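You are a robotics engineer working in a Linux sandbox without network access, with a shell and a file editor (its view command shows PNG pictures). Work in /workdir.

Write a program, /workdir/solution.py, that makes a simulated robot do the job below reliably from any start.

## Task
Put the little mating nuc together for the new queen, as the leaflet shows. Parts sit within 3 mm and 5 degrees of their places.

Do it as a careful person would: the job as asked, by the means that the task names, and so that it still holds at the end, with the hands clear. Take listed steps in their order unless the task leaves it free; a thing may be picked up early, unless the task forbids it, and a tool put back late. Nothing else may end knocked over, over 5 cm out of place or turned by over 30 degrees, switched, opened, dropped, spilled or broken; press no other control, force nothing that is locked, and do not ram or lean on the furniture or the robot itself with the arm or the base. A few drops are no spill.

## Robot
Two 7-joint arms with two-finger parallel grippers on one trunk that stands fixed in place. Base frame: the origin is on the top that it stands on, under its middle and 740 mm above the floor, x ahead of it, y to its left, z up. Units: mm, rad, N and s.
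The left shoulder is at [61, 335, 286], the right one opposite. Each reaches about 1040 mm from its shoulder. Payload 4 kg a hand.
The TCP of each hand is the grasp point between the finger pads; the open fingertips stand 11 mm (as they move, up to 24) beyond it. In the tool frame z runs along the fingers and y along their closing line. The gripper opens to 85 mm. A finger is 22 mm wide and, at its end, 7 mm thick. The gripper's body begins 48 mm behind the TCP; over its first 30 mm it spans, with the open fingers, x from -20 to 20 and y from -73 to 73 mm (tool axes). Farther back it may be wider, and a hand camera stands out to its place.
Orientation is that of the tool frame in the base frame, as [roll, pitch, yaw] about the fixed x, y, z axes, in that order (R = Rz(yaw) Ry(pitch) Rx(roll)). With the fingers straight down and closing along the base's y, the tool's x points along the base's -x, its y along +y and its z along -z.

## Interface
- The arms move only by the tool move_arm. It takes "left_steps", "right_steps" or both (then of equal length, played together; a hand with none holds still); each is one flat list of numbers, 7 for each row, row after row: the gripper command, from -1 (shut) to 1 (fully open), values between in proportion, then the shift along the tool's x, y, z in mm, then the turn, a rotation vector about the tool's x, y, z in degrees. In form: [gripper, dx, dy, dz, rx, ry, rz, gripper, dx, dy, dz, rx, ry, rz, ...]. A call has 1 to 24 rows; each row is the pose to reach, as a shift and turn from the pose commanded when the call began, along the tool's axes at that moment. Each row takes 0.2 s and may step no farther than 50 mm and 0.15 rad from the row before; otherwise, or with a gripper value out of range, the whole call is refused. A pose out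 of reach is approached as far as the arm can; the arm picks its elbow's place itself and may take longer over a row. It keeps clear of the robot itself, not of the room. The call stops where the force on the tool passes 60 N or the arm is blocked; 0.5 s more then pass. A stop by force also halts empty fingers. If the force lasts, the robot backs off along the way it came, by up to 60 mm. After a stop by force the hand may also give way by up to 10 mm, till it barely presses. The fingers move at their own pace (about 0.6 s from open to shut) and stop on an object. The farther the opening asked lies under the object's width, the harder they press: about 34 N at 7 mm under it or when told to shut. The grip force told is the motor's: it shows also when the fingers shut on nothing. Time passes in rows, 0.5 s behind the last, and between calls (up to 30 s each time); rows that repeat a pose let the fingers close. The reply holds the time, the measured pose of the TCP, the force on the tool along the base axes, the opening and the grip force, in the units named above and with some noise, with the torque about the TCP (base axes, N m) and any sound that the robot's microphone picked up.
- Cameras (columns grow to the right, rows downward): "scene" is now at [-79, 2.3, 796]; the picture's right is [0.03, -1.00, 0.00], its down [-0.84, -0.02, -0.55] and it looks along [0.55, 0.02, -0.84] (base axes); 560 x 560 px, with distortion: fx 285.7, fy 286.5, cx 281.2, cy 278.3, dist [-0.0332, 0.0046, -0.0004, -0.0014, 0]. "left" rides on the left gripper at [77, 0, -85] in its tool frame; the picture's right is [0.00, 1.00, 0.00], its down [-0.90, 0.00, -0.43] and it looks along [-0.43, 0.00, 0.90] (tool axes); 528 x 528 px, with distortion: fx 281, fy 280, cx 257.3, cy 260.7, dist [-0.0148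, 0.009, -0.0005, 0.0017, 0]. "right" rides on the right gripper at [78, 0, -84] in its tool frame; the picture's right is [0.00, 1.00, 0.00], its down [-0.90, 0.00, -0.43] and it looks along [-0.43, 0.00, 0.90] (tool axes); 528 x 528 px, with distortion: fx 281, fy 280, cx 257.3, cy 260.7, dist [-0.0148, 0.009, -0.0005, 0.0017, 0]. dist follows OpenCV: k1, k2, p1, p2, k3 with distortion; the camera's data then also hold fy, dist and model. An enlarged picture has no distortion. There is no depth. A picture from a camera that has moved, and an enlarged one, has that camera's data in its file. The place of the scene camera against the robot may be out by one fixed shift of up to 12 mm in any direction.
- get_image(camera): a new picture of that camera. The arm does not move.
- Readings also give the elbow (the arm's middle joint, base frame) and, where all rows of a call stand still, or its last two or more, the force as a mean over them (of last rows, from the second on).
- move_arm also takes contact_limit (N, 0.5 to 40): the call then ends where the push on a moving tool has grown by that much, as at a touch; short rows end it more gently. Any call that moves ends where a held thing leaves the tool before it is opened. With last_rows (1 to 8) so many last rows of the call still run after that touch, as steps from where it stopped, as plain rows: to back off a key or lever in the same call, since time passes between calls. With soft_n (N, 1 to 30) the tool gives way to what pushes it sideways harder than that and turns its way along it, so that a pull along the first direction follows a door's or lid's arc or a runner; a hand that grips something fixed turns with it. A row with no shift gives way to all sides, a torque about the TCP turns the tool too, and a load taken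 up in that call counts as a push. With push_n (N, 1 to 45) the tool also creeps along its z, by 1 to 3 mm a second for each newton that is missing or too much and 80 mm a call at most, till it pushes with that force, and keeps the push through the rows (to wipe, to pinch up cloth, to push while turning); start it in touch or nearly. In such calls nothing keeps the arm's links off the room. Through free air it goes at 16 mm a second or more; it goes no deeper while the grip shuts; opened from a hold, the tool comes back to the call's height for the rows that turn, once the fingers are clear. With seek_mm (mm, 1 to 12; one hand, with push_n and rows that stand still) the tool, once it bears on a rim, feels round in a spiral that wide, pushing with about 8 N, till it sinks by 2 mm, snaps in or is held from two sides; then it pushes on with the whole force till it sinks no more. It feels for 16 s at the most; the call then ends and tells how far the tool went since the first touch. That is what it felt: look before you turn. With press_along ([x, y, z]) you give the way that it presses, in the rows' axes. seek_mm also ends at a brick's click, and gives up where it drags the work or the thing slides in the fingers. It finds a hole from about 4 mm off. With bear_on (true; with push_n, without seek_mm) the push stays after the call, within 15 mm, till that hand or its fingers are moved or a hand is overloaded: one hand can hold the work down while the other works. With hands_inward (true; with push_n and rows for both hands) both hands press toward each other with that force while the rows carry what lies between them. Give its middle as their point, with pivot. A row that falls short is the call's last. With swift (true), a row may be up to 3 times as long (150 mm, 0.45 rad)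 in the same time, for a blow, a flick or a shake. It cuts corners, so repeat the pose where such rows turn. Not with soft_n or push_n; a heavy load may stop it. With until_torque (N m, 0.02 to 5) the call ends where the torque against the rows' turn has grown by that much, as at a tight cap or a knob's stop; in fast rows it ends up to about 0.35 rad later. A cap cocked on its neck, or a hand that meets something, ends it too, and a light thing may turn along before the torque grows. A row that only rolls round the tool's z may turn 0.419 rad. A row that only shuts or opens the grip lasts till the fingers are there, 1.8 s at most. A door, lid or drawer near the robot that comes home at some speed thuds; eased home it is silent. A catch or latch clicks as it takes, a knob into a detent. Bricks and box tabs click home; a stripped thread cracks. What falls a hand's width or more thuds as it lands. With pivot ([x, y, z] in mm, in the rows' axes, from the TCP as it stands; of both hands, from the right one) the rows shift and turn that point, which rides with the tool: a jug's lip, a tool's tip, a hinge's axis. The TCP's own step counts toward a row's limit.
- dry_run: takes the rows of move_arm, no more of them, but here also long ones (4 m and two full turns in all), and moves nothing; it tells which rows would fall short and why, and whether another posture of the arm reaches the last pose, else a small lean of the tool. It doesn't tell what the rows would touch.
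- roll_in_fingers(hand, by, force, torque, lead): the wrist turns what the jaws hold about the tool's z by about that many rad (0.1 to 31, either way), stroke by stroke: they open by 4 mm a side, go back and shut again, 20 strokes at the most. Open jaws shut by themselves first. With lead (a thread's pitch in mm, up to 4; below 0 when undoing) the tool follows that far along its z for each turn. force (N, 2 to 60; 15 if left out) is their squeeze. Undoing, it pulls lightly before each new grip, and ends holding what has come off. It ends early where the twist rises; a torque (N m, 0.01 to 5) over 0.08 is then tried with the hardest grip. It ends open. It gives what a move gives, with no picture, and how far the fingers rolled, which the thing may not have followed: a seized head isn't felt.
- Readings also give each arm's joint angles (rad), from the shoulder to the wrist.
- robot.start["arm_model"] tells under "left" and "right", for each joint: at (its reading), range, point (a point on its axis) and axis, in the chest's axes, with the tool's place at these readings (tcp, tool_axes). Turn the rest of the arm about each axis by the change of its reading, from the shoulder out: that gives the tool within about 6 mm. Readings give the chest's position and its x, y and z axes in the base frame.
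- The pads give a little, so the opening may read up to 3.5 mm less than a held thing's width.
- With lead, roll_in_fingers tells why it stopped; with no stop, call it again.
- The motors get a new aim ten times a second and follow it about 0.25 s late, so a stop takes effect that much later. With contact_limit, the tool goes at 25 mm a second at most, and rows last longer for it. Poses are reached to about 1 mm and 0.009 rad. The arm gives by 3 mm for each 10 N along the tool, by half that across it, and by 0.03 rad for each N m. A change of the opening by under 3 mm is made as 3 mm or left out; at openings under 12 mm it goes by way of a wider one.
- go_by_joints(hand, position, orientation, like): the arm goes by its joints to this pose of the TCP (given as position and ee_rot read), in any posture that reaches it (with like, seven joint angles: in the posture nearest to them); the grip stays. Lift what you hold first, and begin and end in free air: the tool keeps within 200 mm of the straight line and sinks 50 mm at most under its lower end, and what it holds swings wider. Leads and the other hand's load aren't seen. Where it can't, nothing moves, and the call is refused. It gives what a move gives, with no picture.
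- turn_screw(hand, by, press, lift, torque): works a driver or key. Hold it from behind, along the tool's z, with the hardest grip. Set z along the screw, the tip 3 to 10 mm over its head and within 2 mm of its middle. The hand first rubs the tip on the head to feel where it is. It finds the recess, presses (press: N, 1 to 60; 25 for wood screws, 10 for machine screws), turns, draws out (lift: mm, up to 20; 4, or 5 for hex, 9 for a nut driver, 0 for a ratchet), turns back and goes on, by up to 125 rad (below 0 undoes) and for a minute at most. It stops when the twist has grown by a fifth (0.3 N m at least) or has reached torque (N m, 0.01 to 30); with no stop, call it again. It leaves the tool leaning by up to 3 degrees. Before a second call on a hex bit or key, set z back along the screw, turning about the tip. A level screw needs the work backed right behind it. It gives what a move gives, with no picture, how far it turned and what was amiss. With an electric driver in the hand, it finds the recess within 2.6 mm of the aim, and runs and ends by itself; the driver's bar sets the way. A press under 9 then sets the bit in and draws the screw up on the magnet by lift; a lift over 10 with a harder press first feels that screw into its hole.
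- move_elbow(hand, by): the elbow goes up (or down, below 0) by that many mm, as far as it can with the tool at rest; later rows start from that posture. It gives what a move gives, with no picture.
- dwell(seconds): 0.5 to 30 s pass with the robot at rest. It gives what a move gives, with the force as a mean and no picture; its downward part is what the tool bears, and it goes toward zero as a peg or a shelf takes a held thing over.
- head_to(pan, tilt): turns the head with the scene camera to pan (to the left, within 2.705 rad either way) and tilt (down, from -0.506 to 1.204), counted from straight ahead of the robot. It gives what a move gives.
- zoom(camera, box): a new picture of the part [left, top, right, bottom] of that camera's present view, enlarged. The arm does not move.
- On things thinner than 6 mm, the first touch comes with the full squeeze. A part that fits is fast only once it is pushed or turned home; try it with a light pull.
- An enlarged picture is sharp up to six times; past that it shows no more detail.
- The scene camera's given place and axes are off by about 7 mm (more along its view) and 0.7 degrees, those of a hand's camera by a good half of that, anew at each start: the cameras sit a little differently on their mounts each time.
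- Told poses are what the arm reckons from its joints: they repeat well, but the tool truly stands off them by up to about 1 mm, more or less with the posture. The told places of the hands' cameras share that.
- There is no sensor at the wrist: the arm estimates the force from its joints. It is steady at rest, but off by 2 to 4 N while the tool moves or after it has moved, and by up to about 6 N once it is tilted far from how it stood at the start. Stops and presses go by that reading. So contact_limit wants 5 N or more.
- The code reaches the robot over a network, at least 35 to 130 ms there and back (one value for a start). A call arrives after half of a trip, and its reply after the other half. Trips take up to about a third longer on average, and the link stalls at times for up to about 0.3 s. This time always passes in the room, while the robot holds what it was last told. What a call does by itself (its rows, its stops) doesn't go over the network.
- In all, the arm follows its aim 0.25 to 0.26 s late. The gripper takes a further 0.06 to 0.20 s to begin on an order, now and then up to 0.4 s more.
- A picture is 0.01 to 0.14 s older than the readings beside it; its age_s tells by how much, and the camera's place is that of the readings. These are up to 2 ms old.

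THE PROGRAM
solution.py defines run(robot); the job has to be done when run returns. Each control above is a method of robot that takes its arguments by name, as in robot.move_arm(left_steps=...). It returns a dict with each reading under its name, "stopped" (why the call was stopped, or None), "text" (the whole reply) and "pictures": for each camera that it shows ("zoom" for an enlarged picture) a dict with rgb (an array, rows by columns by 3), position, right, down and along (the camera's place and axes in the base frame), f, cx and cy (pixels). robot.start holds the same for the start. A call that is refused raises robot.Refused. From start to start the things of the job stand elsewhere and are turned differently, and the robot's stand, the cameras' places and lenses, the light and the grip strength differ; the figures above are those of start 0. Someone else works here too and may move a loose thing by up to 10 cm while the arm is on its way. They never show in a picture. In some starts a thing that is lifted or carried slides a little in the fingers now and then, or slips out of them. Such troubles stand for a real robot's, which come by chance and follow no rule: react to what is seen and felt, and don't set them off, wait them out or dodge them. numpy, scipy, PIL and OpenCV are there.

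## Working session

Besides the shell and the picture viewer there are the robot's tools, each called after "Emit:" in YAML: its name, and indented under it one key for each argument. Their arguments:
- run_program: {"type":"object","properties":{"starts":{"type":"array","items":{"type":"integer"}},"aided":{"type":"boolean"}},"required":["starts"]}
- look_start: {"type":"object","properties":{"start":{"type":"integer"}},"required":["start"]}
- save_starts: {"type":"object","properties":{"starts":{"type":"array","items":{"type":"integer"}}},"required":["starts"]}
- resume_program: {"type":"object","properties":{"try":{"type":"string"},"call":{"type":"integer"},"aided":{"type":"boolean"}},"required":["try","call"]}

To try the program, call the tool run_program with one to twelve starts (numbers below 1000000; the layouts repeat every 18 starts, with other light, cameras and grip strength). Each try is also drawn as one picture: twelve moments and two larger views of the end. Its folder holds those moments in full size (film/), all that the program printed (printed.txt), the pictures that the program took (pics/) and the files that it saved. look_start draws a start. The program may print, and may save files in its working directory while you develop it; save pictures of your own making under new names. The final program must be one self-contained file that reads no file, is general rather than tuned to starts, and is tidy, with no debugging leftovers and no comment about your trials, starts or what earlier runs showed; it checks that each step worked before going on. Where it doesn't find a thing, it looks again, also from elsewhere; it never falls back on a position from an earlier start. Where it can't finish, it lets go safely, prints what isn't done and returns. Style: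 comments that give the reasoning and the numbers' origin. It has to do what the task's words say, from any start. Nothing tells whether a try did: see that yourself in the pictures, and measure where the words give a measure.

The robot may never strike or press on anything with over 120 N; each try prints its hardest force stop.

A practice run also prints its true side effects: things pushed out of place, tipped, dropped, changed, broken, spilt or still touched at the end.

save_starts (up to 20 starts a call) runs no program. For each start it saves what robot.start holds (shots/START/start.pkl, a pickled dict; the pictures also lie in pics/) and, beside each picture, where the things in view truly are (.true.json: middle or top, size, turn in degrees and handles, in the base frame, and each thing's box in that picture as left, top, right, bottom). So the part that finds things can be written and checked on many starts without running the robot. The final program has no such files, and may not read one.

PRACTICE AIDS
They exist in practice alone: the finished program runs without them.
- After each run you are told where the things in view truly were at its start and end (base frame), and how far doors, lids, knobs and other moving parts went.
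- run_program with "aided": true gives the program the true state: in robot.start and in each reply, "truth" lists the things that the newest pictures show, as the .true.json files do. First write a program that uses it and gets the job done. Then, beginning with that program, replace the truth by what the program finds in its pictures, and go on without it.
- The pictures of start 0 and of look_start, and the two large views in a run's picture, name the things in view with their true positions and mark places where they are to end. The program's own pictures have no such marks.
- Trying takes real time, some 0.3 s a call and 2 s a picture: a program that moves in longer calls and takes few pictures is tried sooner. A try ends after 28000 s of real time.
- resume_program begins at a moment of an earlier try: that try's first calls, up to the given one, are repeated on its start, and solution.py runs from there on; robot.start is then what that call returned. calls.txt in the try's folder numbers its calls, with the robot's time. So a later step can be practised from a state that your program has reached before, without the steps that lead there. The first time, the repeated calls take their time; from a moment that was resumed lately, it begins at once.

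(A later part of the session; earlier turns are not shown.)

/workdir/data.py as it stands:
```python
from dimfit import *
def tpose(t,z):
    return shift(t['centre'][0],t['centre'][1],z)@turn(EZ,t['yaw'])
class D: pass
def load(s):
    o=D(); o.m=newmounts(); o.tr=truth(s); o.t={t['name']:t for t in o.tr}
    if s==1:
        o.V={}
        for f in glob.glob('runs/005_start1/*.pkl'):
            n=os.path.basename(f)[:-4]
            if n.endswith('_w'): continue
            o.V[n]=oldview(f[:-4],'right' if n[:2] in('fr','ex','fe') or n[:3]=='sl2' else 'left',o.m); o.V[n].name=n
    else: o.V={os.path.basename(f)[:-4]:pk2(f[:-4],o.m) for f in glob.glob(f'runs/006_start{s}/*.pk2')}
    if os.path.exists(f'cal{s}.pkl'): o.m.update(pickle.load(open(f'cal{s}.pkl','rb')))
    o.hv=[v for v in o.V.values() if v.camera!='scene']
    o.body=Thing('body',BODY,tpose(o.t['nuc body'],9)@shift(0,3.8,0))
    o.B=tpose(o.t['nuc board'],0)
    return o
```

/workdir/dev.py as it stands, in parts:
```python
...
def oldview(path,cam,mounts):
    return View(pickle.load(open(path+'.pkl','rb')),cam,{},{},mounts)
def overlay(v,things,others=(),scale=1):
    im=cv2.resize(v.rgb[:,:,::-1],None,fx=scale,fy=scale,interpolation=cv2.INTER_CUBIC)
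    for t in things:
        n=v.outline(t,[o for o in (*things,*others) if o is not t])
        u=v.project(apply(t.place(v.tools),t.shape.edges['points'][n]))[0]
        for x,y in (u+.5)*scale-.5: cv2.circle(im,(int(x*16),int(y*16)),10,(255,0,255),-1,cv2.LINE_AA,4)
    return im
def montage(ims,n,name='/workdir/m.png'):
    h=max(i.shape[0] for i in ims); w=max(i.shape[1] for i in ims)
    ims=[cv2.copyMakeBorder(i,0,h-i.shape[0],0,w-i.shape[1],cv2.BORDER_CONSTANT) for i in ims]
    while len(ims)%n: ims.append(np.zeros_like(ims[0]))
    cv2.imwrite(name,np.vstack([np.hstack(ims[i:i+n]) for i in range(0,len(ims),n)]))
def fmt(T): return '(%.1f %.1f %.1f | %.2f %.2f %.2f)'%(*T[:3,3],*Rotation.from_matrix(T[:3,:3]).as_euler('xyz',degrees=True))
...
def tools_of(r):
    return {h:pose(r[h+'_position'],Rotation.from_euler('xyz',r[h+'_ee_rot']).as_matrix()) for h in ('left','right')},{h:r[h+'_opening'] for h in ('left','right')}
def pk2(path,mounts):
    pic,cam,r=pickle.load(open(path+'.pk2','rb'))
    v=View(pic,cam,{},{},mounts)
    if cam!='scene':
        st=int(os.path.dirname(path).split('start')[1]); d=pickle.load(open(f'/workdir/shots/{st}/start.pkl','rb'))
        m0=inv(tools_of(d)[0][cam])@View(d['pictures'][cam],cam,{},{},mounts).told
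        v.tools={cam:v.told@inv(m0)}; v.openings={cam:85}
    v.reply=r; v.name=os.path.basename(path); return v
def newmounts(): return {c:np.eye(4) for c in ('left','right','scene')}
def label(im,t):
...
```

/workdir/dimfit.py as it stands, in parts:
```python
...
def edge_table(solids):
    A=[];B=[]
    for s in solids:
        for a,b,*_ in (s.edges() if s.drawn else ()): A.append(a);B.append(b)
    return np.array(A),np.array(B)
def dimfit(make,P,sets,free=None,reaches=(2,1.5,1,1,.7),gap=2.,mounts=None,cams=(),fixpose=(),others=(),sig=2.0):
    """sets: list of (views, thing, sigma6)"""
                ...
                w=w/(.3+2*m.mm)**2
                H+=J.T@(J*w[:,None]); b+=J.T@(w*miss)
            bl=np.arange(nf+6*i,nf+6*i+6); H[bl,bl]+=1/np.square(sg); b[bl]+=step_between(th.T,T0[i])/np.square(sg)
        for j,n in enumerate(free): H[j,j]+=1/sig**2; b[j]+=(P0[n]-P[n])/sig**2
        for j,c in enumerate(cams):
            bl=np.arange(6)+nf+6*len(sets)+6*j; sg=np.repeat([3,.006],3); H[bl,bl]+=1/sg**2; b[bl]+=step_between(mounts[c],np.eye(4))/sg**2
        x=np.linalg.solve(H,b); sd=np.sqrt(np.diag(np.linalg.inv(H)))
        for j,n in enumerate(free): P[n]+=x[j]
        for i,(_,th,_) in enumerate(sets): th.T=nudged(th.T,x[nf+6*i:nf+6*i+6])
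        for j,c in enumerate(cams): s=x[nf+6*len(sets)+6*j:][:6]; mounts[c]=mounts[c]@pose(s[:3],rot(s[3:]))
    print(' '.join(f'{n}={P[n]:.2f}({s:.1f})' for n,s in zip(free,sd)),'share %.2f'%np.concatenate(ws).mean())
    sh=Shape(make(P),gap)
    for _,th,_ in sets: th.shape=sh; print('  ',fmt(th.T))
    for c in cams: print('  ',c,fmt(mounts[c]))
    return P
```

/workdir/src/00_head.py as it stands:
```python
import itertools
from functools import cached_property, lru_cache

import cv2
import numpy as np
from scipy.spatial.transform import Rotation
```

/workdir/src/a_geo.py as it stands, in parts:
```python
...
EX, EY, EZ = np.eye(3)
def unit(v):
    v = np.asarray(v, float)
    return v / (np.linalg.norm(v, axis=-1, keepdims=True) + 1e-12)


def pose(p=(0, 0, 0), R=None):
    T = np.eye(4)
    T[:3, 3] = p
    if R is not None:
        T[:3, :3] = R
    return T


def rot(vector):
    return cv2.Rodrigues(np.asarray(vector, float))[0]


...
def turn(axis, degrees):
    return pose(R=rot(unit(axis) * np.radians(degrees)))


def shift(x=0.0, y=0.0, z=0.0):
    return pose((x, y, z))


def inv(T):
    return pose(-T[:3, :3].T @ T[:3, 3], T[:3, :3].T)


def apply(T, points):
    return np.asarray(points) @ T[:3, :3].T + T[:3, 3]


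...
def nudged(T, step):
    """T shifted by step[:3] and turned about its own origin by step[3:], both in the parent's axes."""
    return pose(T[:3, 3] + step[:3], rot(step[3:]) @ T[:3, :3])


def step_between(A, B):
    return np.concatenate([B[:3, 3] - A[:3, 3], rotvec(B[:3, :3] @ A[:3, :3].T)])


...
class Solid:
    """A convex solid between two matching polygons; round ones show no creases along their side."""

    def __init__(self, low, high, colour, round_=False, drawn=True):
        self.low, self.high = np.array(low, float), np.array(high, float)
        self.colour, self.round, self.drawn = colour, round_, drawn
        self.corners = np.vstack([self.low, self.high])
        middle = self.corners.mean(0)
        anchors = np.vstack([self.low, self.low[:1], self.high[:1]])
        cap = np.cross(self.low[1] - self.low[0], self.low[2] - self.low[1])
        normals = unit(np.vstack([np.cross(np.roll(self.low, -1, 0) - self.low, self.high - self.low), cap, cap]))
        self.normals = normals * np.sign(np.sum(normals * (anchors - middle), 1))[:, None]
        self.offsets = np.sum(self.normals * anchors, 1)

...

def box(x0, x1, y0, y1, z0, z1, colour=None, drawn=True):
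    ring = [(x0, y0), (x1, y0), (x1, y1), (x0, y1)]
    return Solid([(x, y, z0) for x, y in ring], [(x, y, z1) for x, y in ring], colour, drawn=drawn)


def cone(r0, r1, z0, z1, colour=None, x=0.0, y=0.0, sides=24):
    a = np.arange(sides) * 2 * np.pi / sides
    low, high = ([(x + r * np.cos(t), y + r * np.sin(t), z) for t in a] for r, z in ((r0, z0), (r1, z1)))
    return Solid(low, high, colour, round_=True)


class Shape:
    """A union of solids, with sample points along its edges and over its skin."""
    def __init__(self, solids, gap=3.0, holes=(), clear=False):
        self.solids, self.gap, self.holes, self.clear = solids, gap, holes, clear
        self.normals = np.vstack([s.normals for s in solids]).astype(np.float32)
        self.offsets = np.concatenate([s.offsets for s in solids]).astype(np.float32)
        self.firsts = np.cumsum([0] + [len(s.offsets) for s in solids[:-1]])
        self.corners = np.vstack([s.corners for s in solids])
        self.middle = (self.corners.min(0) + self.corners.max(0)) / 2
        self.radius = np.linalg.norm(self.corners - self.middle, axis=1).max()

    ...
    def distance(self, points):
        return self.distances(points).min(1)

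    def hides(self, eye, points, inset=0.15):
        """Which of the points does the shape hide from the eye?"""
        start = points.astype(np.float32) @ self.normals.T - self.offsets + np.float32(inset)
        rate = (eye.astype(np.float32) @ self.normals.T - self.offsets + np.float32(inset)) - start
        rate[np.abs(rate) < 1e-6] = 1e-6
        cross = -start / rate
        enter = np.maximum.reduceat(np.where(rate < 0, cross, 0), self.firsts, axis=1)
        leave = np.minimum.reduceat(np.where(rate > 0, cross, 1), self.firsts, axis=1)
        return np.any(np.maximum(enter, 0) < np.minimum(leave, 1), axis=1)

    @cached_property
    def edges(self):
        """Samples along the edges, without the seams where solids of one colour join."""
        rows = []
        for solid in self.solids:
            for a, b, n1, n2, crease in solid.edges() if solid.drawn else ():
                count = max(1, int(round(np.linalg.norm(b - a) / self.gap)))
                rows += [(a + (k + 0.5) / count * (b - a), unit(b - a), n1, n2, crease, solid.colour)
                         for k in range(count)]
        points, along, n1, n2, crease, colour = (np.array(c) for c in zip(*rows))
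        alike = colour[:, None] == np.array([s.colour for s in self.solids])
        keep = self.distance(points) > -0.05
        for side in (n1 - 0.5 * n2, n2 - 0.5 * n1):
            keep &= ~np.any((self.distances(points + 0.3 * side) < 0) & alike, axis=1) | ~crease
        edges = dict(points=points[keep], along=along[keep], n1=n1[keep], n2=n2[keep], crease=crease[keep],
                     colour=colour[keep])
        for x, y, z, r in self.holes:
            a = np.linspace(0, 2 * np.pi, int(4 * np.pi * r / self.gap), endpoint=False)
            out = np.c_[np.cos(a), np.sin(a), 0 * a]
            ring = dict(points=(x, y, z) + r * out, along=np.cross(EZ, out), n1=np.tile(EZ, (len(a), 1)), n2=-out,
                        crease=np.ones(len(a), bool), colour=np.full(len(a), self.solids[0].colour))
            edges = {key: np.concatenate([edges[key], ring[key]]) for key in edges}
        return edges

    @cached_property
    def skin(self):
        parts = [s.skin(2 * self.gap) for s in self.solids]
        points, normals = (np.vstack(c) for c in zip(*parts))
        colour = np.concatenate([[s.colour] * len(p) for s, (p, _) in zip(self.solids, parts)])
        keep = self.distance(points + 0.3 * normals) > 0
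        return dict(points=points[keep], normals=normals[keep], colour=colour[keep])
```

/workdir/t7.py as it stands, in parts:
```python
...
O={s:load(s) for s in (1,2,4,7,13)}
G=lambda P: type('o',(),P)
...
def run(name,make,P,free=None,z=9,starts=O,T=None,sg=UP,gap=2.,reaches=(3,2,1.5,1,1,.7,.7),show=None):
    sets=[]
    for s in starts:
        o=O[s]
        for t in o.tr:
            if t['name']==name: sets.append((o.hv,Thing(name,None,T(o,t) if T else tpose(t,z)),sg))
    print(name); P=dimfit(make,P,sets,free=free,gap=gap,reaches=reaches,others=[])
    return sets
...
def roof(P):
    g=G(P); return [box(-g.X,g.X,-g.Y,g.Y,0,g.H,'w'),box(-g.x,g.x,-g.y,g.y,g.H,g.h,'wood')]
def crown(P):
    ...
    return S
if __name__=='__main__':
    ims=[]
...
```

View /workdir/m.png

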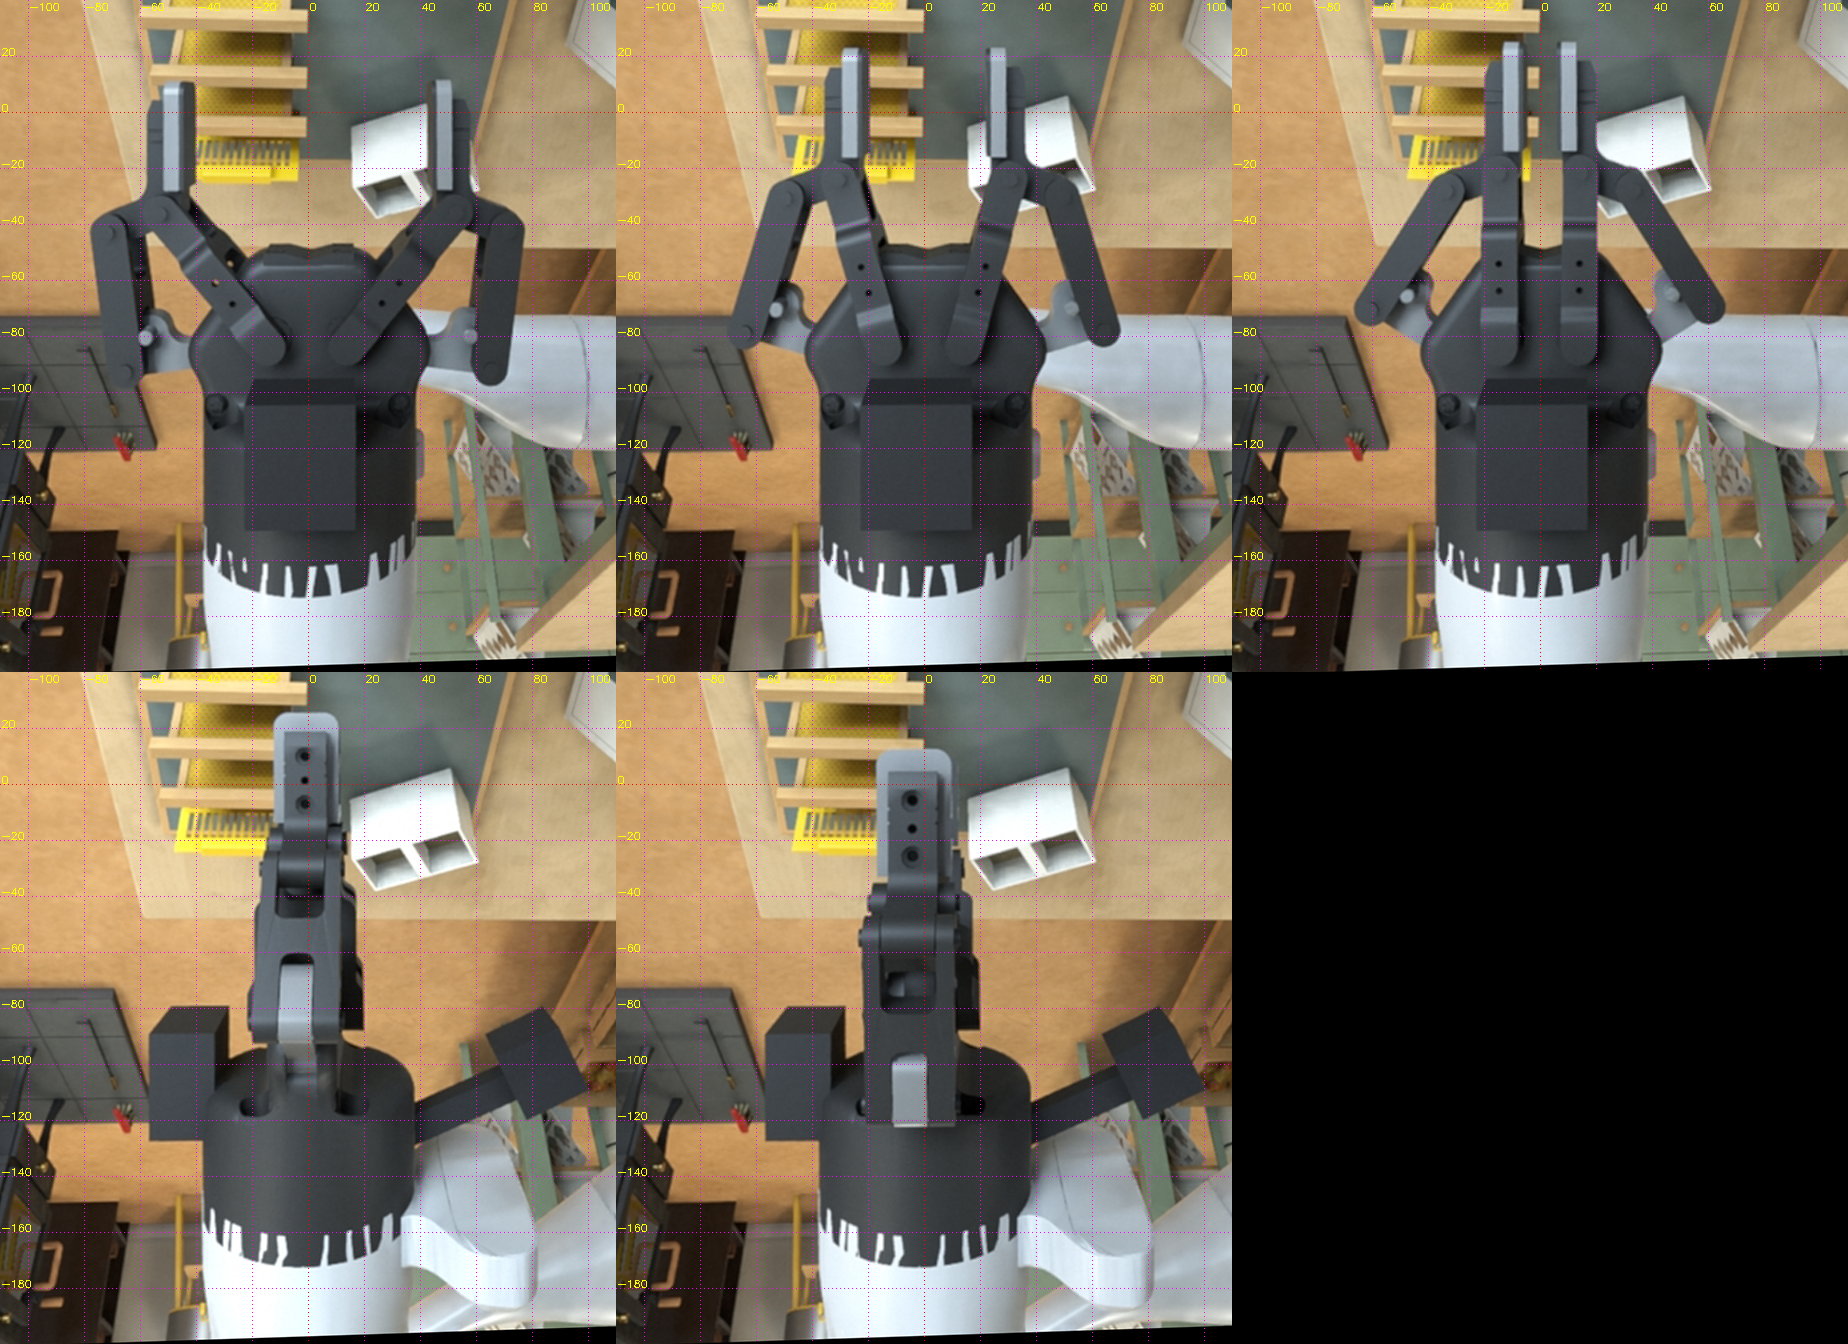

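```bash
cd /workdir
cat > src/b_parts.py <<'E'
# ---------------------------------------------------------------- the parts
# Sizes in mm, measured in close pictures. Each part's origin is the middle of its underside as it stands in the nuc.

# A colour is: log(red / green) and log(blue / green), both against the board's grey mat, the spread of each, and the
# range of the mean log level from deep shade to full light. "lit" is the same stuff on a face that is open to the sky.
COLOURS = {
    "mat": (0.00, 0.00, 0.045, 0.04, 3.9, 4.95), "rack": (0.33, -0.10, 0.16, 0.09, 2.8, 4.5),
    "blue": (-0.08, 0.06, 0.05, 0.045, 4.2, 5.6), "blue lit": (-0.07, 0.06, 0.04, 0.04, 5.15, 5.6),
    "white": (0.09, -0.02, 0.05, 0.06, 4.6, 5.7), "white lit": (0.09, -0.01, 0.045, 0.04, 5.2, 5.7),
    "paper": (0.12, -0.07, 0.05, 0.07, 4.4, 5.6), "steel": (0.05, -0.02, 0.09, 0.09, 3.9, 5.5),
    "wood": (0.31, -0.33, 0.08, 0.09, 3.7, 5.4), "handle": (0.38, -0.35, 0.06, 0.08, 4.3, 5.3),
    "cork": (0.32, -0.34, 0.06, 0.07, 4.1, 5.3), "fondant": (0.18, -0.23, 0.05, 0.07, 4.0, 5.2),
    "comb": (0.34, -0.88, 0.11, 0.22, 3.6, 5.1), "yellow": (0.25, -1.15, 0.09, 0.32, 3.8, 5.4),
    "red": (1.03, -0.06, 0.22, 0.11, 3.5, 5.2), "green": (-0.50, -0.35, 0.18, 0.10, 3.4, 5.1),
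    "orange": (0.62, -0.85, 0.12, 0.24, 3.9, 5.2), "black": (0.04, 0.03, 0.10, 0.08, 2.0, 4.35),
    "clear": (0.01, 0.02, 0.11, 0.11, 4.5, 5.6),
}
COLOUR_NUMBER = {name: i for i, name in enumerate(COLOURS)}
COLOUR_TABLE = np.array(list(COLOURS.values()), np.float32)

MAT = 9.0  # the top of the board's mat
NOTCHES = (-72, -36, 0)  # along the body, for the frames
GROOVE = 26.1  # for the excluder
CHANNEL = 48  # to either side, on the outer wall, for the slides
FEED_HOLE, CELL_HOLE = 63, -18  # along the crown board


def prism(ring, axis, a, b, colour=None):
    """A polygon, given in the two other axes, drawn out along an axis from a to b."""
    return Solid(np.insert(np.array(ring, float), axis, a, 1), np.insert(np.array(ring, float), axis, b, 1), colour)


def body_shape():
    solids = [box(-94, 94, -54, 54, 0, 12, "wood")]
    for s in (1, -1):
        solids += [box(-108, 108, s * 61, s * 68, 0, 107, "blue"), box(s * 101, s * 108, -61, 61, 0, 107, "blue"),
                   box(-101, 101, s * 54, s * 61, 0, 85, "blue"), box(s * 94, s * 101, -54, 54, 0, 85, "blue"),
                   box(s * 94, s * 101, -61, 61, 85, 99, "wood"),
                   box(s * CHANNEL - 25, s * CHANNEL + 25, -75.6, -68, 4, 8, "steel")]
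        for a, b in zip([-94] + [x + 6.75 for x in NOTCHES], [x - 6.75 for x in NOTCHES] + [94]):
            tooth = [(a, 85), (b, 85), (b, 96), (b - 2 * (b < 94), 99), (a + 2 * (a > -94), 99), (a, 96)]
            solids.append(prism(tooth, 1, s * 54, s * 61, "steel"))
        for k in (1, -1):
            solids += [box(GROOVE + k * 2.25, GROOVE + k * 6.1, s * 48, s * 54, 12, 84.5, "wood"),
                       box(s * CHANNEL + k * 25, s * CHANNEL + k * 29, -75.6, -68, 4, 49, "steel"),
                       box(s * CHANNEL + k * 19, s * CHANNEL + k * 25, -75.6, -72.6, 8, 49, "steel")]
    return Shape(solids, 4)


def board_shape():
    """The board that the parts are laid out on, with its racks."""
    solids = [box(-430, 430, -160, 160, 0, 8.5, "wood"), box(-423, 423, -153, 153, 8.5, MAT, "mat"),
              cone(16.2, 16.2, MAT, 31, "rack", 50, -120), cone(21.2, 21.2, MAT, 31, "rack", 118, -120)]
    for s in (1, -1):
        solids += [box(x + s * 5.2, x + s * 12.2, -122, -28, MAT, 25, "rack") for x in (-175, -233, -291)]
        solids += [box(x - 23, x + 23, -115 + s * 2.2, -115 + s * 10, MAT, 28, "rack") for x in (-95, -20)]
        solids += [box(-349 + s * 2, -349 + s * 9, -115, -35, MAT, 25, "rack"),
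                   box(275 + s * 66.8, 275 + s * 73.2, -143, -33, MAT, 19, "rack")]
    return Shape(solids, 8)


def slide_shape(colour):
    return Shape([box(-24, 24, -1.5, 1.5, 0, 74, colour), box(-8, 8, -22.5, -1.5, 58, 74, colour)], 2)


BODY, BOARD = body_shape(), board_shape()
LEAFLET = Shape([prism([(-96, 1), (-94, 0), (41, 264), (39, 265)], 0, -210, 210, "paper"),
                 box(-168, 168, -96, 96, 0, 2, "paper")], 10)
FRAME = Shape([box(-6, 6, -60, 60, 66, 78, "wood"), box(-4.5, 4.5, -44, 44, 0, 7, "wood"),
               box(-2, 2, -44, 44, 7, 66, "comb"), *(box(-4.5, 4.5, s * 44, s * 50, 0, 66, "wood") for s in (1, -1))])
EXCLUDER = Shape([box(-1.5, 1.5, -53, 53, 0, 85, "yellow"), box(-6, 6, -29.5, 29.5, 73, 85, "yellow")])
FEEDER = Shape([box(-25, 25, -49, 49, 0, 37, "fondant"), box(-25, 25, -6, 6, 62, 74, "white"),
                *(box(s * 25, s * 28, -52, 52, 0, 74, "white") for s in (1, -1)),
                *(box(-25, 25, s * 49, s * 52, 0, 74, "white") for s in (1, -1))])
RED, GREEN = slide_shape("red"), slide_shape("green")
CROWN = Shape([box(-100, 100, -60, 60, 0, 3, "clear"), cone(7.5, 7.5, 3, 17, "black", 20)], 4,
              holes=[(CELL_HOLE, 0, 3, 8), (FEED_HOLE, 0, 3, 13)], clear=True)
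PLUG = Shape([cone(4, 7, 0, 8, "orange"), cone(7, 7, 8, 19, "orange"), cone(12, 12, 19, 33, "orange")], 2)
CORK = Shape([cone(11, 12, 0, 9, "cork"), cone(17, 17, 9, 22, "cork")], 2)
ROOF = Shape([box(-115, 115, -75, 75, 0, 32.5, "white"), box(-40, 40, -7, 7, 32.5, 52.5, "handle")], 5)


# ---------------------------------------------------------------- the gripper

def fingertip(opening):
    """How far the fingertips stand beyond the TCP: 11 mm when open, and they swing on links of 57.5 mm."""
    return 11 + np.sqrt(57.5 ** 2 - (37 - (85 - opening) / 2) ** 2) - 44


@lru_cache(None)
def gripper_shape(opening, whole=True):
    """The gripper in its tool frame, as the other hand's camera shows it; not whole: what its own camera sees."""
    w, tip = opening / 2, fingertip(opening)
    solids = []
    for s in (1, -1):
        for half, ring in ((11, [(0, 0), (6.5, 0), (6.5, -39), (0, -39)]),
                           (8, [(6.5, -7), (12.5, -7), (27, -39), (6.5, -39)]),
                           (14.5, [(0, -39), (27, -39), (33, -52), (33, -60), (0, -60)])):
            solids.append(prism([(s * (w + y), tip + z) for y, z in ring], 0, -half, half))
    links = [(w + 33, tip - 60), (max(w + 34, 68), -68), (max(w + 33, 68), -95)]
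    solids.append(prism(links + [(-y, z) for y, z in links[::-1]], 0, -20, 20))
    if whole:
        solids += [cone(41, 41, -185, -90, sides=12), box(-54, -28, -17, 17, -122, -75),
                   box(38, 96, -21, 21, -122, -77), box(0, 74, -46, 46, -182, -143)]
    return Shape(solids)


@lru_cache(None)
def gripper_probes(opening):
    """Points over the gripper, and the room that each wants: none at the fingers, more where the model is coarse."""
    points, room = [], []
    for i, solid in enumerate(gripper_shape(opening).solids):
        gap, wanted = (4, 0) if i in (0, 3) else (7, 0) if i < 6 else (14, 2) if i == 6 else (22, 8)
        some = [a + (b - a) * np.linspace(0, 1, int(np.linalg.norm(b - a) / gap) + 2)[:-1, None]
                for a, b, *_ in solid.edges()]
        some = np.vstack(some + [solid.corners, solid.skin(1.5 * gap)[0]])
        points.append(some)
        room.append(np.full(len(some), wanted))
    return np.vstack(points), np.concatenate(room)


E
python3 - <<'E'
s=open('/workdir/src/a_geo.py').read()
s=s.replace("round_=False, drawn=True):","round_=False):").replace("self.colour, self.round, self.drawn = colour, round_, drawn","self.colour, self.round = colour, round_")
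s=s.replace("def box(x0, x1, y0, y1, z0, z1, colour=None, drawn=True):","def box(x0, x1, y0, y1, z0, z1, colour=None):").replace(", colour, drawn=drawn)",", colour)").replace(" if solid.drawn else ():",":")
a=s.index("    def hides(self"); b=s.index("    @cached_property\n    def edges")
s=s[:a]+'''    def entries(self, starts, ends, inset=0.0):
        """For each line and solid: at which share of the line it enters the solid, or inf."""
        first = np.atleast_2d(starts).astype(np.float32) @ self.normals.T - self.offsets + np.float32(inset)
        rate = ends.astype(np.float32) @ self.normals.T - self.offsets + np.float32(inset) - first
        rate[np.abs(rate) < 1e-6] = 1e-6
        cross = -first / rate
        enter = np.maximum(np.maximum.reduceat(np.where(rate < 0, cross, 0), self.firsts, axis=1), 0)
        leave = np.minimum(np.minimum.reduceat(np.where(rate > 0, cross, 1), self.firsts, axis=1), 1)
        return np.where(enter < leave, enter, np.inf)

    def hides(self, eye, points, inset=0.15):
        """Which of the points does the shape hide from the eye?"""
        return self.entries(eye, points, inset).min(1) < np.inf

    def colour_on(self, starts, ends):
        """The number of the first colour that each line meets, or -1."""
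        entries = self.entries(starts, ends)
        numbers = np.array([COLOUR_NUMBER[s.colour] for s in self.solids])
        return np.where(entries.min(1) < np.inf, numbers[entries.argmin(1)], -1)

'''+s[b:]
a=s.index("    @cached_property\n    def skin")
s=s[:a]+'''    @cached_property
    def skin(self):
        """Samples over the faces that are open to the air."""
        parts = [s.skin(2 * self.gap) for s in self.solids]
        points, normals = (np.vstack(c) for c in zip(*parts))
        colour = np.concatenate([[COLOUR_NUMBER[s.colour]] * len(p) for s, (p, _) in zip(self.solids, parts)])
        keep = self.distance(points + 0.3 * normals) > 0
        return dict(points=points[keep], normals=normals[keep], colour=colour[keep])

    @cached_property
    def probes(self):
        """Points enough to tell whether the shape touches something."""
        edge = self.edges["points"]
        return np.vstack([self.corners, edge[::max(1, len(edge) // 200)]])

    @cached_property
    def rests(self):
        """The turns in which the shape can lie on a flat top."""
        weight = self.skin["points"].mean(0)
        turns = []
        for plane in np.unique(np.round(ConvexHull(self.corners).equations, 4), axis=0):
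            R = Rotation.align_vectors([-EZ], [plane[:3]])[0].as_matrix()
            foot = self.corners[self.corners @ plane[:3] + plane[3] > -0.1] @ R.T
            if cv2.pointPolygonTest(cv2.convexHull(foot[:, :2].astype(np.float32)), tuple(R[:2] @ weight), True) > 1:
                turns.append(R)
        return np.array(turns)


'''
s=s.replace('''        self.middle = (self.corners.min(0) + self.corners.max(0)) / 2
''','''        self.low, self.high = self.corners.min(0), self.corners.max(0)
        self.middle = (self.low + self.high) / 2
''')
open('/workdir/src/a_geo.py','w').write(s)
s=open('/workdir/src/00_head.py').read()
s=s.replace("from scipy.spatial.transform","from scipy.spatial import ConvexHull\nfrom scipy.spatial.transform")
open('/workdir/src/00_head.py','w').write(s)
E
cat > src/c_view.py <<'E'
# ---------------------------------------------------------------- pictures, and fitting shapes to their edges

class Thing:
    """A shape and its pose: in the base frame, or in the tool frame of the hand that holds it."""

    def __init__(self, shape, T=None, hand=None):
        self.shape, self.T, self.hand = shape, T, hand

    def at(self, T):
        return Thing(self.shape, T, self.hand)

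    def place(self, tools):
        return self.T if self.hand is None else tools[self.hand] @ self.T


class Camera:
    """What is learnt about a camera: how it sits on its mount against what is told, and how it shows the mat."""

    def __init__(self, name):
        self.name, self.mount, self.cast = name, np.eye(4), np.array([-0.08, -0.04, 0], np.float32)


def sample(image, pixels):
    pixels = pixels.astype(np.float32)
    return cv2.remap(image, pixels[..., 0], pixels[..., 1], cv2.INTER_LINEAR, borderMode=cv2.BORDER_CONSTANT)


def likeness(tints, numbers):
    """How much like the numbered colours these tints are, from 0 to 1."""
    u, v, spread_u, spread_v, low, high = np.moveaxis(COLOUR_TABLE[numbers], -1, 0)
    level = tints[..., 2]
    off = ((tints[..., 0] - u) / spread_u) ** 2 + ((tints[..., 1] - v) / spread_v) ** 2
    off += ((level - np.clip(level, low, high)) / 0.1) ** 2
    return 1 / (1 + (off / 4) ** 2)


class View:
    """A picture without distortion, with the hands' poses, their openings and the arms (as balls) at that time."""

    def __init__(self, picture, camera, tools=None, openings=None, balls=None):
        self.camera, self.tools, self.openings, self.balls = camera, tools or {}, openings, balls
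        self.f, self.centre = picture["f"], np.array([picture["cx"], picture["cy"]]) - 0.5  # told from a pixel's corner
        self.rgb = np.ascontiguousarray(picture["rgb"])
        if "dist" in picture:
            K = np.array([[self.f, 0, self.centre[0]], [0, picture["fy"], self.centre[1]], [0, 0, 1]])
            square = K.copy()
            square[1, 1] = self.f
            self.rgb = cv2.undistort(self.rgb, K, np.array(picture["dist"], float), None, square)
        axes = np.array([picture["right"], picture["down"], picture["along"]]).T
        self.told = pose(picture["position"], Rotation.from_matrix(axes).as_matrix())
        self.size = np.array(self.rgb.shape[1::-1])

    @property
    def T(self):
        return self.told @ self.camera.mount

    def project(self, points):
        T = self.T
        local = (points - T[:3, 3]) @ T[:3, :3]
        depth = np.maximum(local[..., 2], 1.0)
        return self.centre + self.f * local[..., :2] / depth[..., None], depth

    def contains(self, pixels):
        return np.all((pixels > 2) & (pixels < self.size - 3), axis=-1)

    def rays(self, pixels):
        local = np.concatenate([(pixels - self.centre) / self.f, np.ones(np.shape(pixels)[:-1] + (1,))], -1)
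        return unit(local @ self.T[:3, :3].T)

    @cached_property
    def smooth(self):
        return cv2.GaussianBlur(self.rgb.astype(np.float32), (0, 0), 0.8)

    @cached_property
    def slopes(self):
        """Colour change per pixel, to the right and downward."""
        return cv2.Sobel(self.smooth, -1, 1, 0, scale=1 / 8), cv2.Sobel(self.smooth, -1, 0, 1, scale=1 / 8)

    def tints(self, pixels=None):
        """The colours at these pixels (or at all), in the terms of COLOURS."""
        level = np.log((self.smooth if pixels is None else sample(self.smooth, pixels)) + 8)
        return level @ np.array([[1, 0, 1 / 3], [-1, -1, 1 / 3], [0, 1, 1 / 3]], np.float32) - self.camera.cast

    def grippers(self):
        return [Thing(gripper_shape(round(self.openings[h]), h != self.camera.name), T) for h, T in self.tools.items()]

    def hidden(self, points, things):
        """Which points (base frame) lie behind one of these things or behind the robot?"""
        eye = self.T[:3, 3]
        way = points - eye

        def passes(centres, radii):
            nearest = np.clip(way @ (centres - eye).T / np.sum(way * way, 1)[:, None], 0, 1)[..., None] * way[:, None]
            return np.any(np.linalg.norm(nearest - (centres - eye), axis=2) < radii, axis=1)

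        hidden = np.zeros(len(points), bool) if self.balls is None else passes(self.balls[:, :3], self.balls[:, 3])
        # The gripper is taken 1 mm larger, so that its own edges are not mistaken for a part's.
        for thing, inset in [(t, 0.15) for t in things if not t.shape.clear] + [(g, -1.0) for g in self.grippers()]:
            T = thing.place(self.tools)
            maybe = ~hidden & passes(apply(T, thing.shape.middle[None]), thing.shape.radius)
            if maybe.any():
                hidden[maybe] = thing.shape.hides(apply(inv(T), eye), apply(inv(T), points[maybe]), inset)
        return hidden

    def outline(self, thing, others):
        """Numbers of the thing's edge samples that this picture can show."""
        edges, T = thing.shape.edges, thing.place(self.tools)
        eye = apply(inv(T), self.T[:3, 3])
        to_eye = unit(eye - edges["points"])
        a, b = np.sum(to_eye * edges["n1"], 1), np.sum(to_eye * edges["n2"], 1)
        shown = (a * b < 0) | (edges["crease"] & (np.minimum(a, b) > 0))
        shown &= np.abs(np.sum(to_eye * edges["along"], 1)) < 0.97
        points = apply(T, edges["points"])
        numbers = np.flatnonzero(shown & self.contains(self.project(points)[0]))
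        return numbers[~self.hidden(points[numbers], list(others)) & ~thing.shape.hides(eye, edges["points"][numbers])]

    def skin_tints(self, thing, others):
        """The tints at the thing's visible skin samples, and the colours that belong there."""
        skin, T = thing.shape.skin, thing.place(self.tools)
        eye = apply(inv(T), self.T[:3, 3])
        points = apply(T, skin["points"])
        pixels = self.project(points)[0]
        facing = np.sum(skin["normals"] * unit(eye - skin["points"]), 1) > 0.15
        numbers = np.flatnonzero(facing & self.contains(pixels))
        numbers = numbers[::len(numbers) // 400 + 1]
        numbers = numbers[~self.hidden(points[numbers], others) & ~thing.shape.hides(eye, skin["points"][numbers])]
        if not len(numbers):
            return np.zeros((0, 3)), numbers
        return self.tints(pixels[numbers, None])[:, 0], skin["colour"][numbers]


class Match:
    """For each visible edge sample of a thing: the picture's four strongest edges that run beside it."""

    def __init__(self, view, thing, others, reach):
        self.view, self.thing = view, thing
        self.numbers = view.outline(thing, others)
        self.count = len(self.numbers)
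        if not self.count:
            return
        edges, T = thing.shape.edges, thing.place(view.tools)
        self.points = edges["points"][self.numbers]
        world = apply(T, self.points)
        self.pixels, depth = view.project(world)
        along = unit(view.project(world + edges["along"][self.numbers] @ T[:3, :3].T)[0] - self.pixels)
        self.across = along[:, ::-1] * (1, -1)
        self.mm = depth / view.f
        half = int(np.clip(reach / np.median(self.mm), 3, 60)) + 1
        line = self.pixels[:, None] + np.arange(-half, half + 1)[None, :, None] * self.across[:, None]
        gx, gy = (sum(sample(g, line + k * along[:, None]) for k in (-1.5, 0, 1.5)) / 3 for g in view.slopes)
        cx, cy = self.across.T[:, :, None, None].astype(np.float32)
        strength = np.linalg.norm(gx * cx + gy * cy, axis=2)
        slanted = np.linalg.norm(gy * cx - gx * cy, axis=2)
        before, here, after = strength[:, :-2], strength[:, 1:-1], strength[:, 2:]
        peaks = np.where((here >= before) & (here > after) & (slanted[:, 1:-1] < 0.6 * here), here, 0)
        peaks /= sample(view.smooth, line[:, 1:-1]).mean(2) + 25  # so that shade hides no edge
        best = np.argsort(-peaks, axis=1)[:, :4]
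        before, here, after, peaks = (np.take_along_axis(a, best, 1) for a in (before, here, after, peaks))
        self.found = best + 1 - half + np.clip((after - before) / (2 * (2 * here - before - after) + 1e-9), -1, 1)
        # A slope of 0.012 a pixel is the grain of the pictures; from about 0.05 on an edge is beyond doubt.
        self.trust = np.clip((peaks - 0.012) / 0.04, 0, 1) * (0.6 + 0.4 * peaks / (peaks[:, :1] + 1e-9))
        self.trust *= 0.1 + 0.9 * self.right_colours(T, depth)

    def right_colours(self, T, depth):
        """An edge counts where the part's colour lies on the part's side, and not beyond its outline."""
        view, shape = self.view, self.thing.shape
        eye, sides = view.T[:3, 3], (2, -2)
        ends = [eye + view.rays(self.pixels + k * self.across) * 3 * depth[:, None] for k in sides]
        wanted = [shape.colour_on(apply(inv(T), eye), apply(inv(T), e))[:, None] for e in ends]
        tints = [view.tints(self.pixels[:, None] + (self.found + k)[..., None] * self.across[:, None]) for k in sides]
        right = np.ones_like(self.found)
        for mine, opposite, tint, beyond in zip(wanted, wanted[::-1], tints, tints[::-1]):
            if shape.clear:  # a clear sheet lightens whatever lies behind it
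                right *= np.where((mine == COLOUR_NUMBER["clear"]) & (opposite < 0), 0.3 + 0.7 * (
                    (tint[..., 2] > beyond[..., 2]) | (beyond[..., 2] > 5.1)), 1)
                continue
            outside = np.where(opposite < 0, 1, 1 - 0.6 * likeness(tint, opposite))
            right *= np.where(mine < 0, outside, 0.15 + 0.85 * likeness(tint, mine))
        return right

    def misses(self, spread):
        """For each sample: mm from the model's edge to the likeliest edge of the picture, and its weight."""
        pixels = self.view.project(apply(self.thing.place(self.view.tools), self.points))[0]
        miss = (self.found - np.sum((pixels - self.pixels) * self.across, 1)[:, None]) * self.mm[:, None]
        spread = np.maximum(spread, 0.8 * self.mm)[:, None]
        weight = self.trust * np.exp(-0.5 * (miss / spread) ** 2)
        pick = np.arange(self.count), weight.argmax(1)
        return miss[pick], weight[pick]

    def gradients(self):
        """How the misses shrink with a step of the thing, and with a step of the camera on its mount."""
        view, thing = self.view, self.thing
        T, C = thing.place(view.tools), view.T
        world = apply(T, self.points)
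        local = (world - C[:3, 3]) @ C[:3, :3]
        g = np.c_[self.across, -np.sum(self.across * local[:, :2], 1) / local[:, 2]]
        of_camera = -np.c_[g, np.cross(local, g)]
        parent = np.eye(3) if thing.hand is None else view.tools[thing.hand][:3, :3]
        g, lever = g @ C[:3, :3].T @ parent, (world - apply(T, thing.shape.middle)) @ parent
        return np.c_[g, np.cross(lever, g)], of_camera


def fit(views, things, others=(), reaches=(6, 3, 1.5), priors=None, cameras=()):
    """Move the things, and the given cameras on their mounts, till the shapes' edges lie on the pictures' edges.

    reaches: how far off (mm) edges are sought, round by round. priors: for a thing, the pose that is expected and six
    standard deviations (mm and rad, about its middle).
    """
    priors = priors or {}
    size = 6 * (len(things) + len(cameras))
    middles = [pose(t.shape.middle) for t in things]
    for reach in reaches:
        matches = [(i, Match(view, thing, [t for t in (*things, *others) if t is not thing], reach))
                   for view in views for i, thing in enumerate(things)]
        for spread in reach * np.array([0.6, 0.45, 0.3, 0.2]):
            H, b = np.zeros((size, size)), np.zeros(size)
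            for i, match in matches:
                if not match.count:
                    continue
                miss, weight = match.misses(spread)
                J = np.zeros((match.count, size))
                J[:, 6 * i:6 * i + 6], of_camera = match.gradients()
                if match.view.camera in cameras:
                    k = 6 * (len(things) + cameras.index(match.view.camera))
                    J[:, k:k + 6] = of_camera
                # Neighbouring samples err together, so each counts for less than its own precision.
                weight = weight / (0.3 + 2 * match.mm + spread) ** 2
                H += J.T @ (J * weight[:, None])
                b += J.T @ (weight * miss)
            pulls = [(step_between(t.T @ m, priors[t][0] @ m), priors[t][1]) if t in priors
                     else (np.zeros(6), [10] * 3 + [0.2] * 3) for t, m in zip(things, middles)]
            # The task tells how far off the cameras are: about 4 mm and 0.4 degrees, the scene camera more.
            pulls += [(step_between(c.mount, np.eye(4)), np.repeat((10, 0.012) if c.name == "scene" else (3, 0.005), 3))
                      for c in cameras]
            for i, (pull, sigma) in enumerate(pulls):
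                block = np.arange(6 * i, 6 * i + 6)
                H[block, block] += 1 / np.square(sigma)
                b[block] += pull / np.square(sigma)
            steps = np.linalg.solve(H, b).reshape(-1, 6)
            for thing, middle, step in zip(things, middles, steps):
                thing.T = nudged(thing.T @ middle, step) @ inv(middle)
            for camera, step in zip(cameras, steps[len(things):]):
                camera.mount = camera.mount @ pose(step[:3], rot(step[3:]))


def agreement(views, thing, others=(), within=0.8):
    """How well the pictures bear a thing out, from 0 to 1: the share of its edge that is found (within so many mm)
    times the share of its skin that has the right colour. Ten samples' worth of doubt is added to each."""
    others = [t for t in others if t is not thing]
    matches = [Match(view, thing, others, 2 * within) for view in views]
    found = np.concatenate([m.misses(within)[1] for m in matches if m.count] + [np.zeros(10)])
    like = np.concatenate([likeness(*view.skin_tints(thing, others)) for view in views] + [np.full(10, 0.5)])
    return found.mean() * like.mean()


E
python3 - <<'E'
s=open('/workdir/dev.py').read()
s=s.replace("View(pickle.load(open(path+'.pkl','rb')),cam,{},{},mounts)","View(pickle.load(open(path+'.pkl','rb')),mounts[cam])")
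s=s.replace("View(pic,cam,{},{},mounts)","View(pic,mounts[cam])").replace("View(d['pictures'][cam],cam,{},{},mounts)","View(d['pictures'][cam],mounts[cam])")
s=s.replace("{c:np.eye(4) for c in ('left','right','scene')}","{c:Camera(c) for c in ('left','right','scene')}")
open('/workdir/dev.py','w').write(s)
s=open('/workdir/dimfit.py').read()
s=s.replace("(s.edges() if s.drawn else ())","s.edges()").replace("th.T=nudged(th.T,x[nf+6*i:nf+6*i+6])","th.T=nudged(th.T@pose(sh.middle),x[nf+6*i:nf+6*i+6])@pose(-sh.middle)")
s=s.replace("for _,th,_ in sets: th.shape=sh; print('  ',fmt(th.T))","for _,th,_ in sets: th.shape=sh")
open('/workdir/dimfit.py','w').write(s)
s=open('/workdir/data.py').read()
s=s.replace("o.m.update(pickle.load(open(f'cal{s}.pkl','rb')))","[setattr(o.m[c],'mount',M) for c,M in pickle.load(open(f'cal{s}.pkl','rb')).items()]").replace("v.camera!='scene'","v.camera.name!='scene'").replace("Thing('body',BODY","Thing(BODY")
s=s.replace("    return o","""    o.board=Thing(BOARD,o.B)
    for c in o.m.values():
        t=[a[b==0] for v in o.V.values() if v.camera is c for a,b in [v.skin_tints(o.board,[o.body])]]
        if t: t=np.vstack(t); t=t[likeness(t,0)>.05]; c.cast[:2]+=np.median(t,0)[:2]
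    return o""")
open('/workdir/data.py','w').write(s)
s=open('/workdir/t7.py').read()
s=s.replace("Thing(name,None,","Thing(None,").replace("'y')","'yellow')").replace("'fond'","'fondant'").replace("'w')","'white')").replace("'r'","'rack'").replace("'k'","'black'").replace("g.H,g.h,'wood')]","g.H,g.h,'handle')]")
s=s[:s.index("if __name__")]+'''
def slide(P,c):
    g=G(P); return [box(-g.X,g.X,-g.t,g.t,0,g.H,c),box(-g.k,g.k,-g.d,-g.t,g.z0,g.z1,c)]
def plug(P):
    g=G(P); return [cone(g.r0,g.r1,0,g.z0,'orange'),cone(g.r1,g.r1,g.z0,g.z1,'orange'),cone(g.R,g.R,g.z1,g.H,'orange')]
ims=[]
def show(sets,i,n): ims.append(overlay([v for v in sets[i][0] if v.name==n][0],[sets[i][1]]))
S=run('comb frame',frame,dict(t=6,L=60,zb=67,H=78,s=4.5,yi=44,yo=50,b=7,c=2),starts=(1,4,7)); show(S,0,'fr'); show(S,2,'ex2')
S=run('queen excluder',excl,dict(t=1.5,L=53,H=85,b=6,l=30,z0=73,z1=85),starts=(1,4),sg=[3,3,.3,.05,.05,.05],T=lambda o,t:tpose(t,9)@turn(EY,-2 if o is O[1] else 0),reaches=(5,4,3,2,1.5,1,1,.7,.7)); show(S,0,'ex'); show(S,0,'ex2')
S=run('fondant feeder',feeder,dict(x=25,X=28,y=49,Y=52,H=74,f=37,b=6,z0=62,z1=74),starts=(1,2,4,7)); show(S,0,'fe')
S=run('entrance slide',lambda P:slide(P,'red'),dict(X=24,t=1.5,H=74,k=8,d=22.5,z0=58,z1=74),starts=(1,7),T=lambda o,t:tpose(t,9)@shift(0,10.5,0),gap=1); show(S,0,'sl2_0'); show(S,0,'in3')
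S=run('vent slide',lambda P:slide(P,'green'),dict(X=24,t=1.5,H=74,k=8,d=22.5,z0=58,z1=74),starts=(1,),T=lambda o,t:tpose(t,9)@shift(0,10.5,0),gap=1)
S=run('cell plug',plug,dict(r0=4,r1=7,z0=8,z1=19,R=12,H=33),starts=(2,),T=lambda o,t:shift(564,7,19.5)@turn(EZ,135)@turn(EY,72)@shift(0,0,-16.5),gap=1,sg=[3,3,1,.1,.1,.1],reaches=(5,4,3,2,1.5,1,1,.7,.7)); show(S,0,'L2_cell');show(S,0,'L1_cell')
montage(ims,3)
'''
open('/workdir/t7.py','w').write(s)
E
python3 t7.py
```

```text
comb frame
t=5.94(0.0) L=59.69(0.1) zb=66.32(0.2) H=77.82(0.2) s=3.51(0.1) yi=43.03(0.1) yo=48.42(0.1) b=7.40(0.2) c=1.88(0.2) share 0.35
queen excluder
t=1.42(0.1) L=52.85(0.1) H=85.71(0.3) b=5.78(0.1) l=29.74(0.2) z0=74.64(0.4) z1=85.08(0.3) share 0.43
fondant feeder
x=24.99(0.1) X=27.85(0.1) y=48.97(0.1) Y=51.94(0.1) H=74.18(0.3) f=46.15(0.5) b=5.98(0.1) z0=61.86(1.7) z1=74.06(0.5) share 0.61
entrance slide
X=23.75(0.1) t=1.41(0.0) H=74.55(0.3) k=6.93(0.0) d=22.02(0.1) z0=61.14(0.4) z1=73.47(0.3) share 0.58
vent slide
X=23.65(0.1) t=1.36(0.0) H=74.79(0.3) k=6.79(0.1) d=21.81(0.1) z0=60.44(0.5) z1=73.44(0.3) share 0.59
cell plug
r0=5.02(0.3) r1=7.46(0.1) z0=5.69(0.6) z1=19.53(0.3) R=12.13(0.1) H=32.55(0.3) share 0.57
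```

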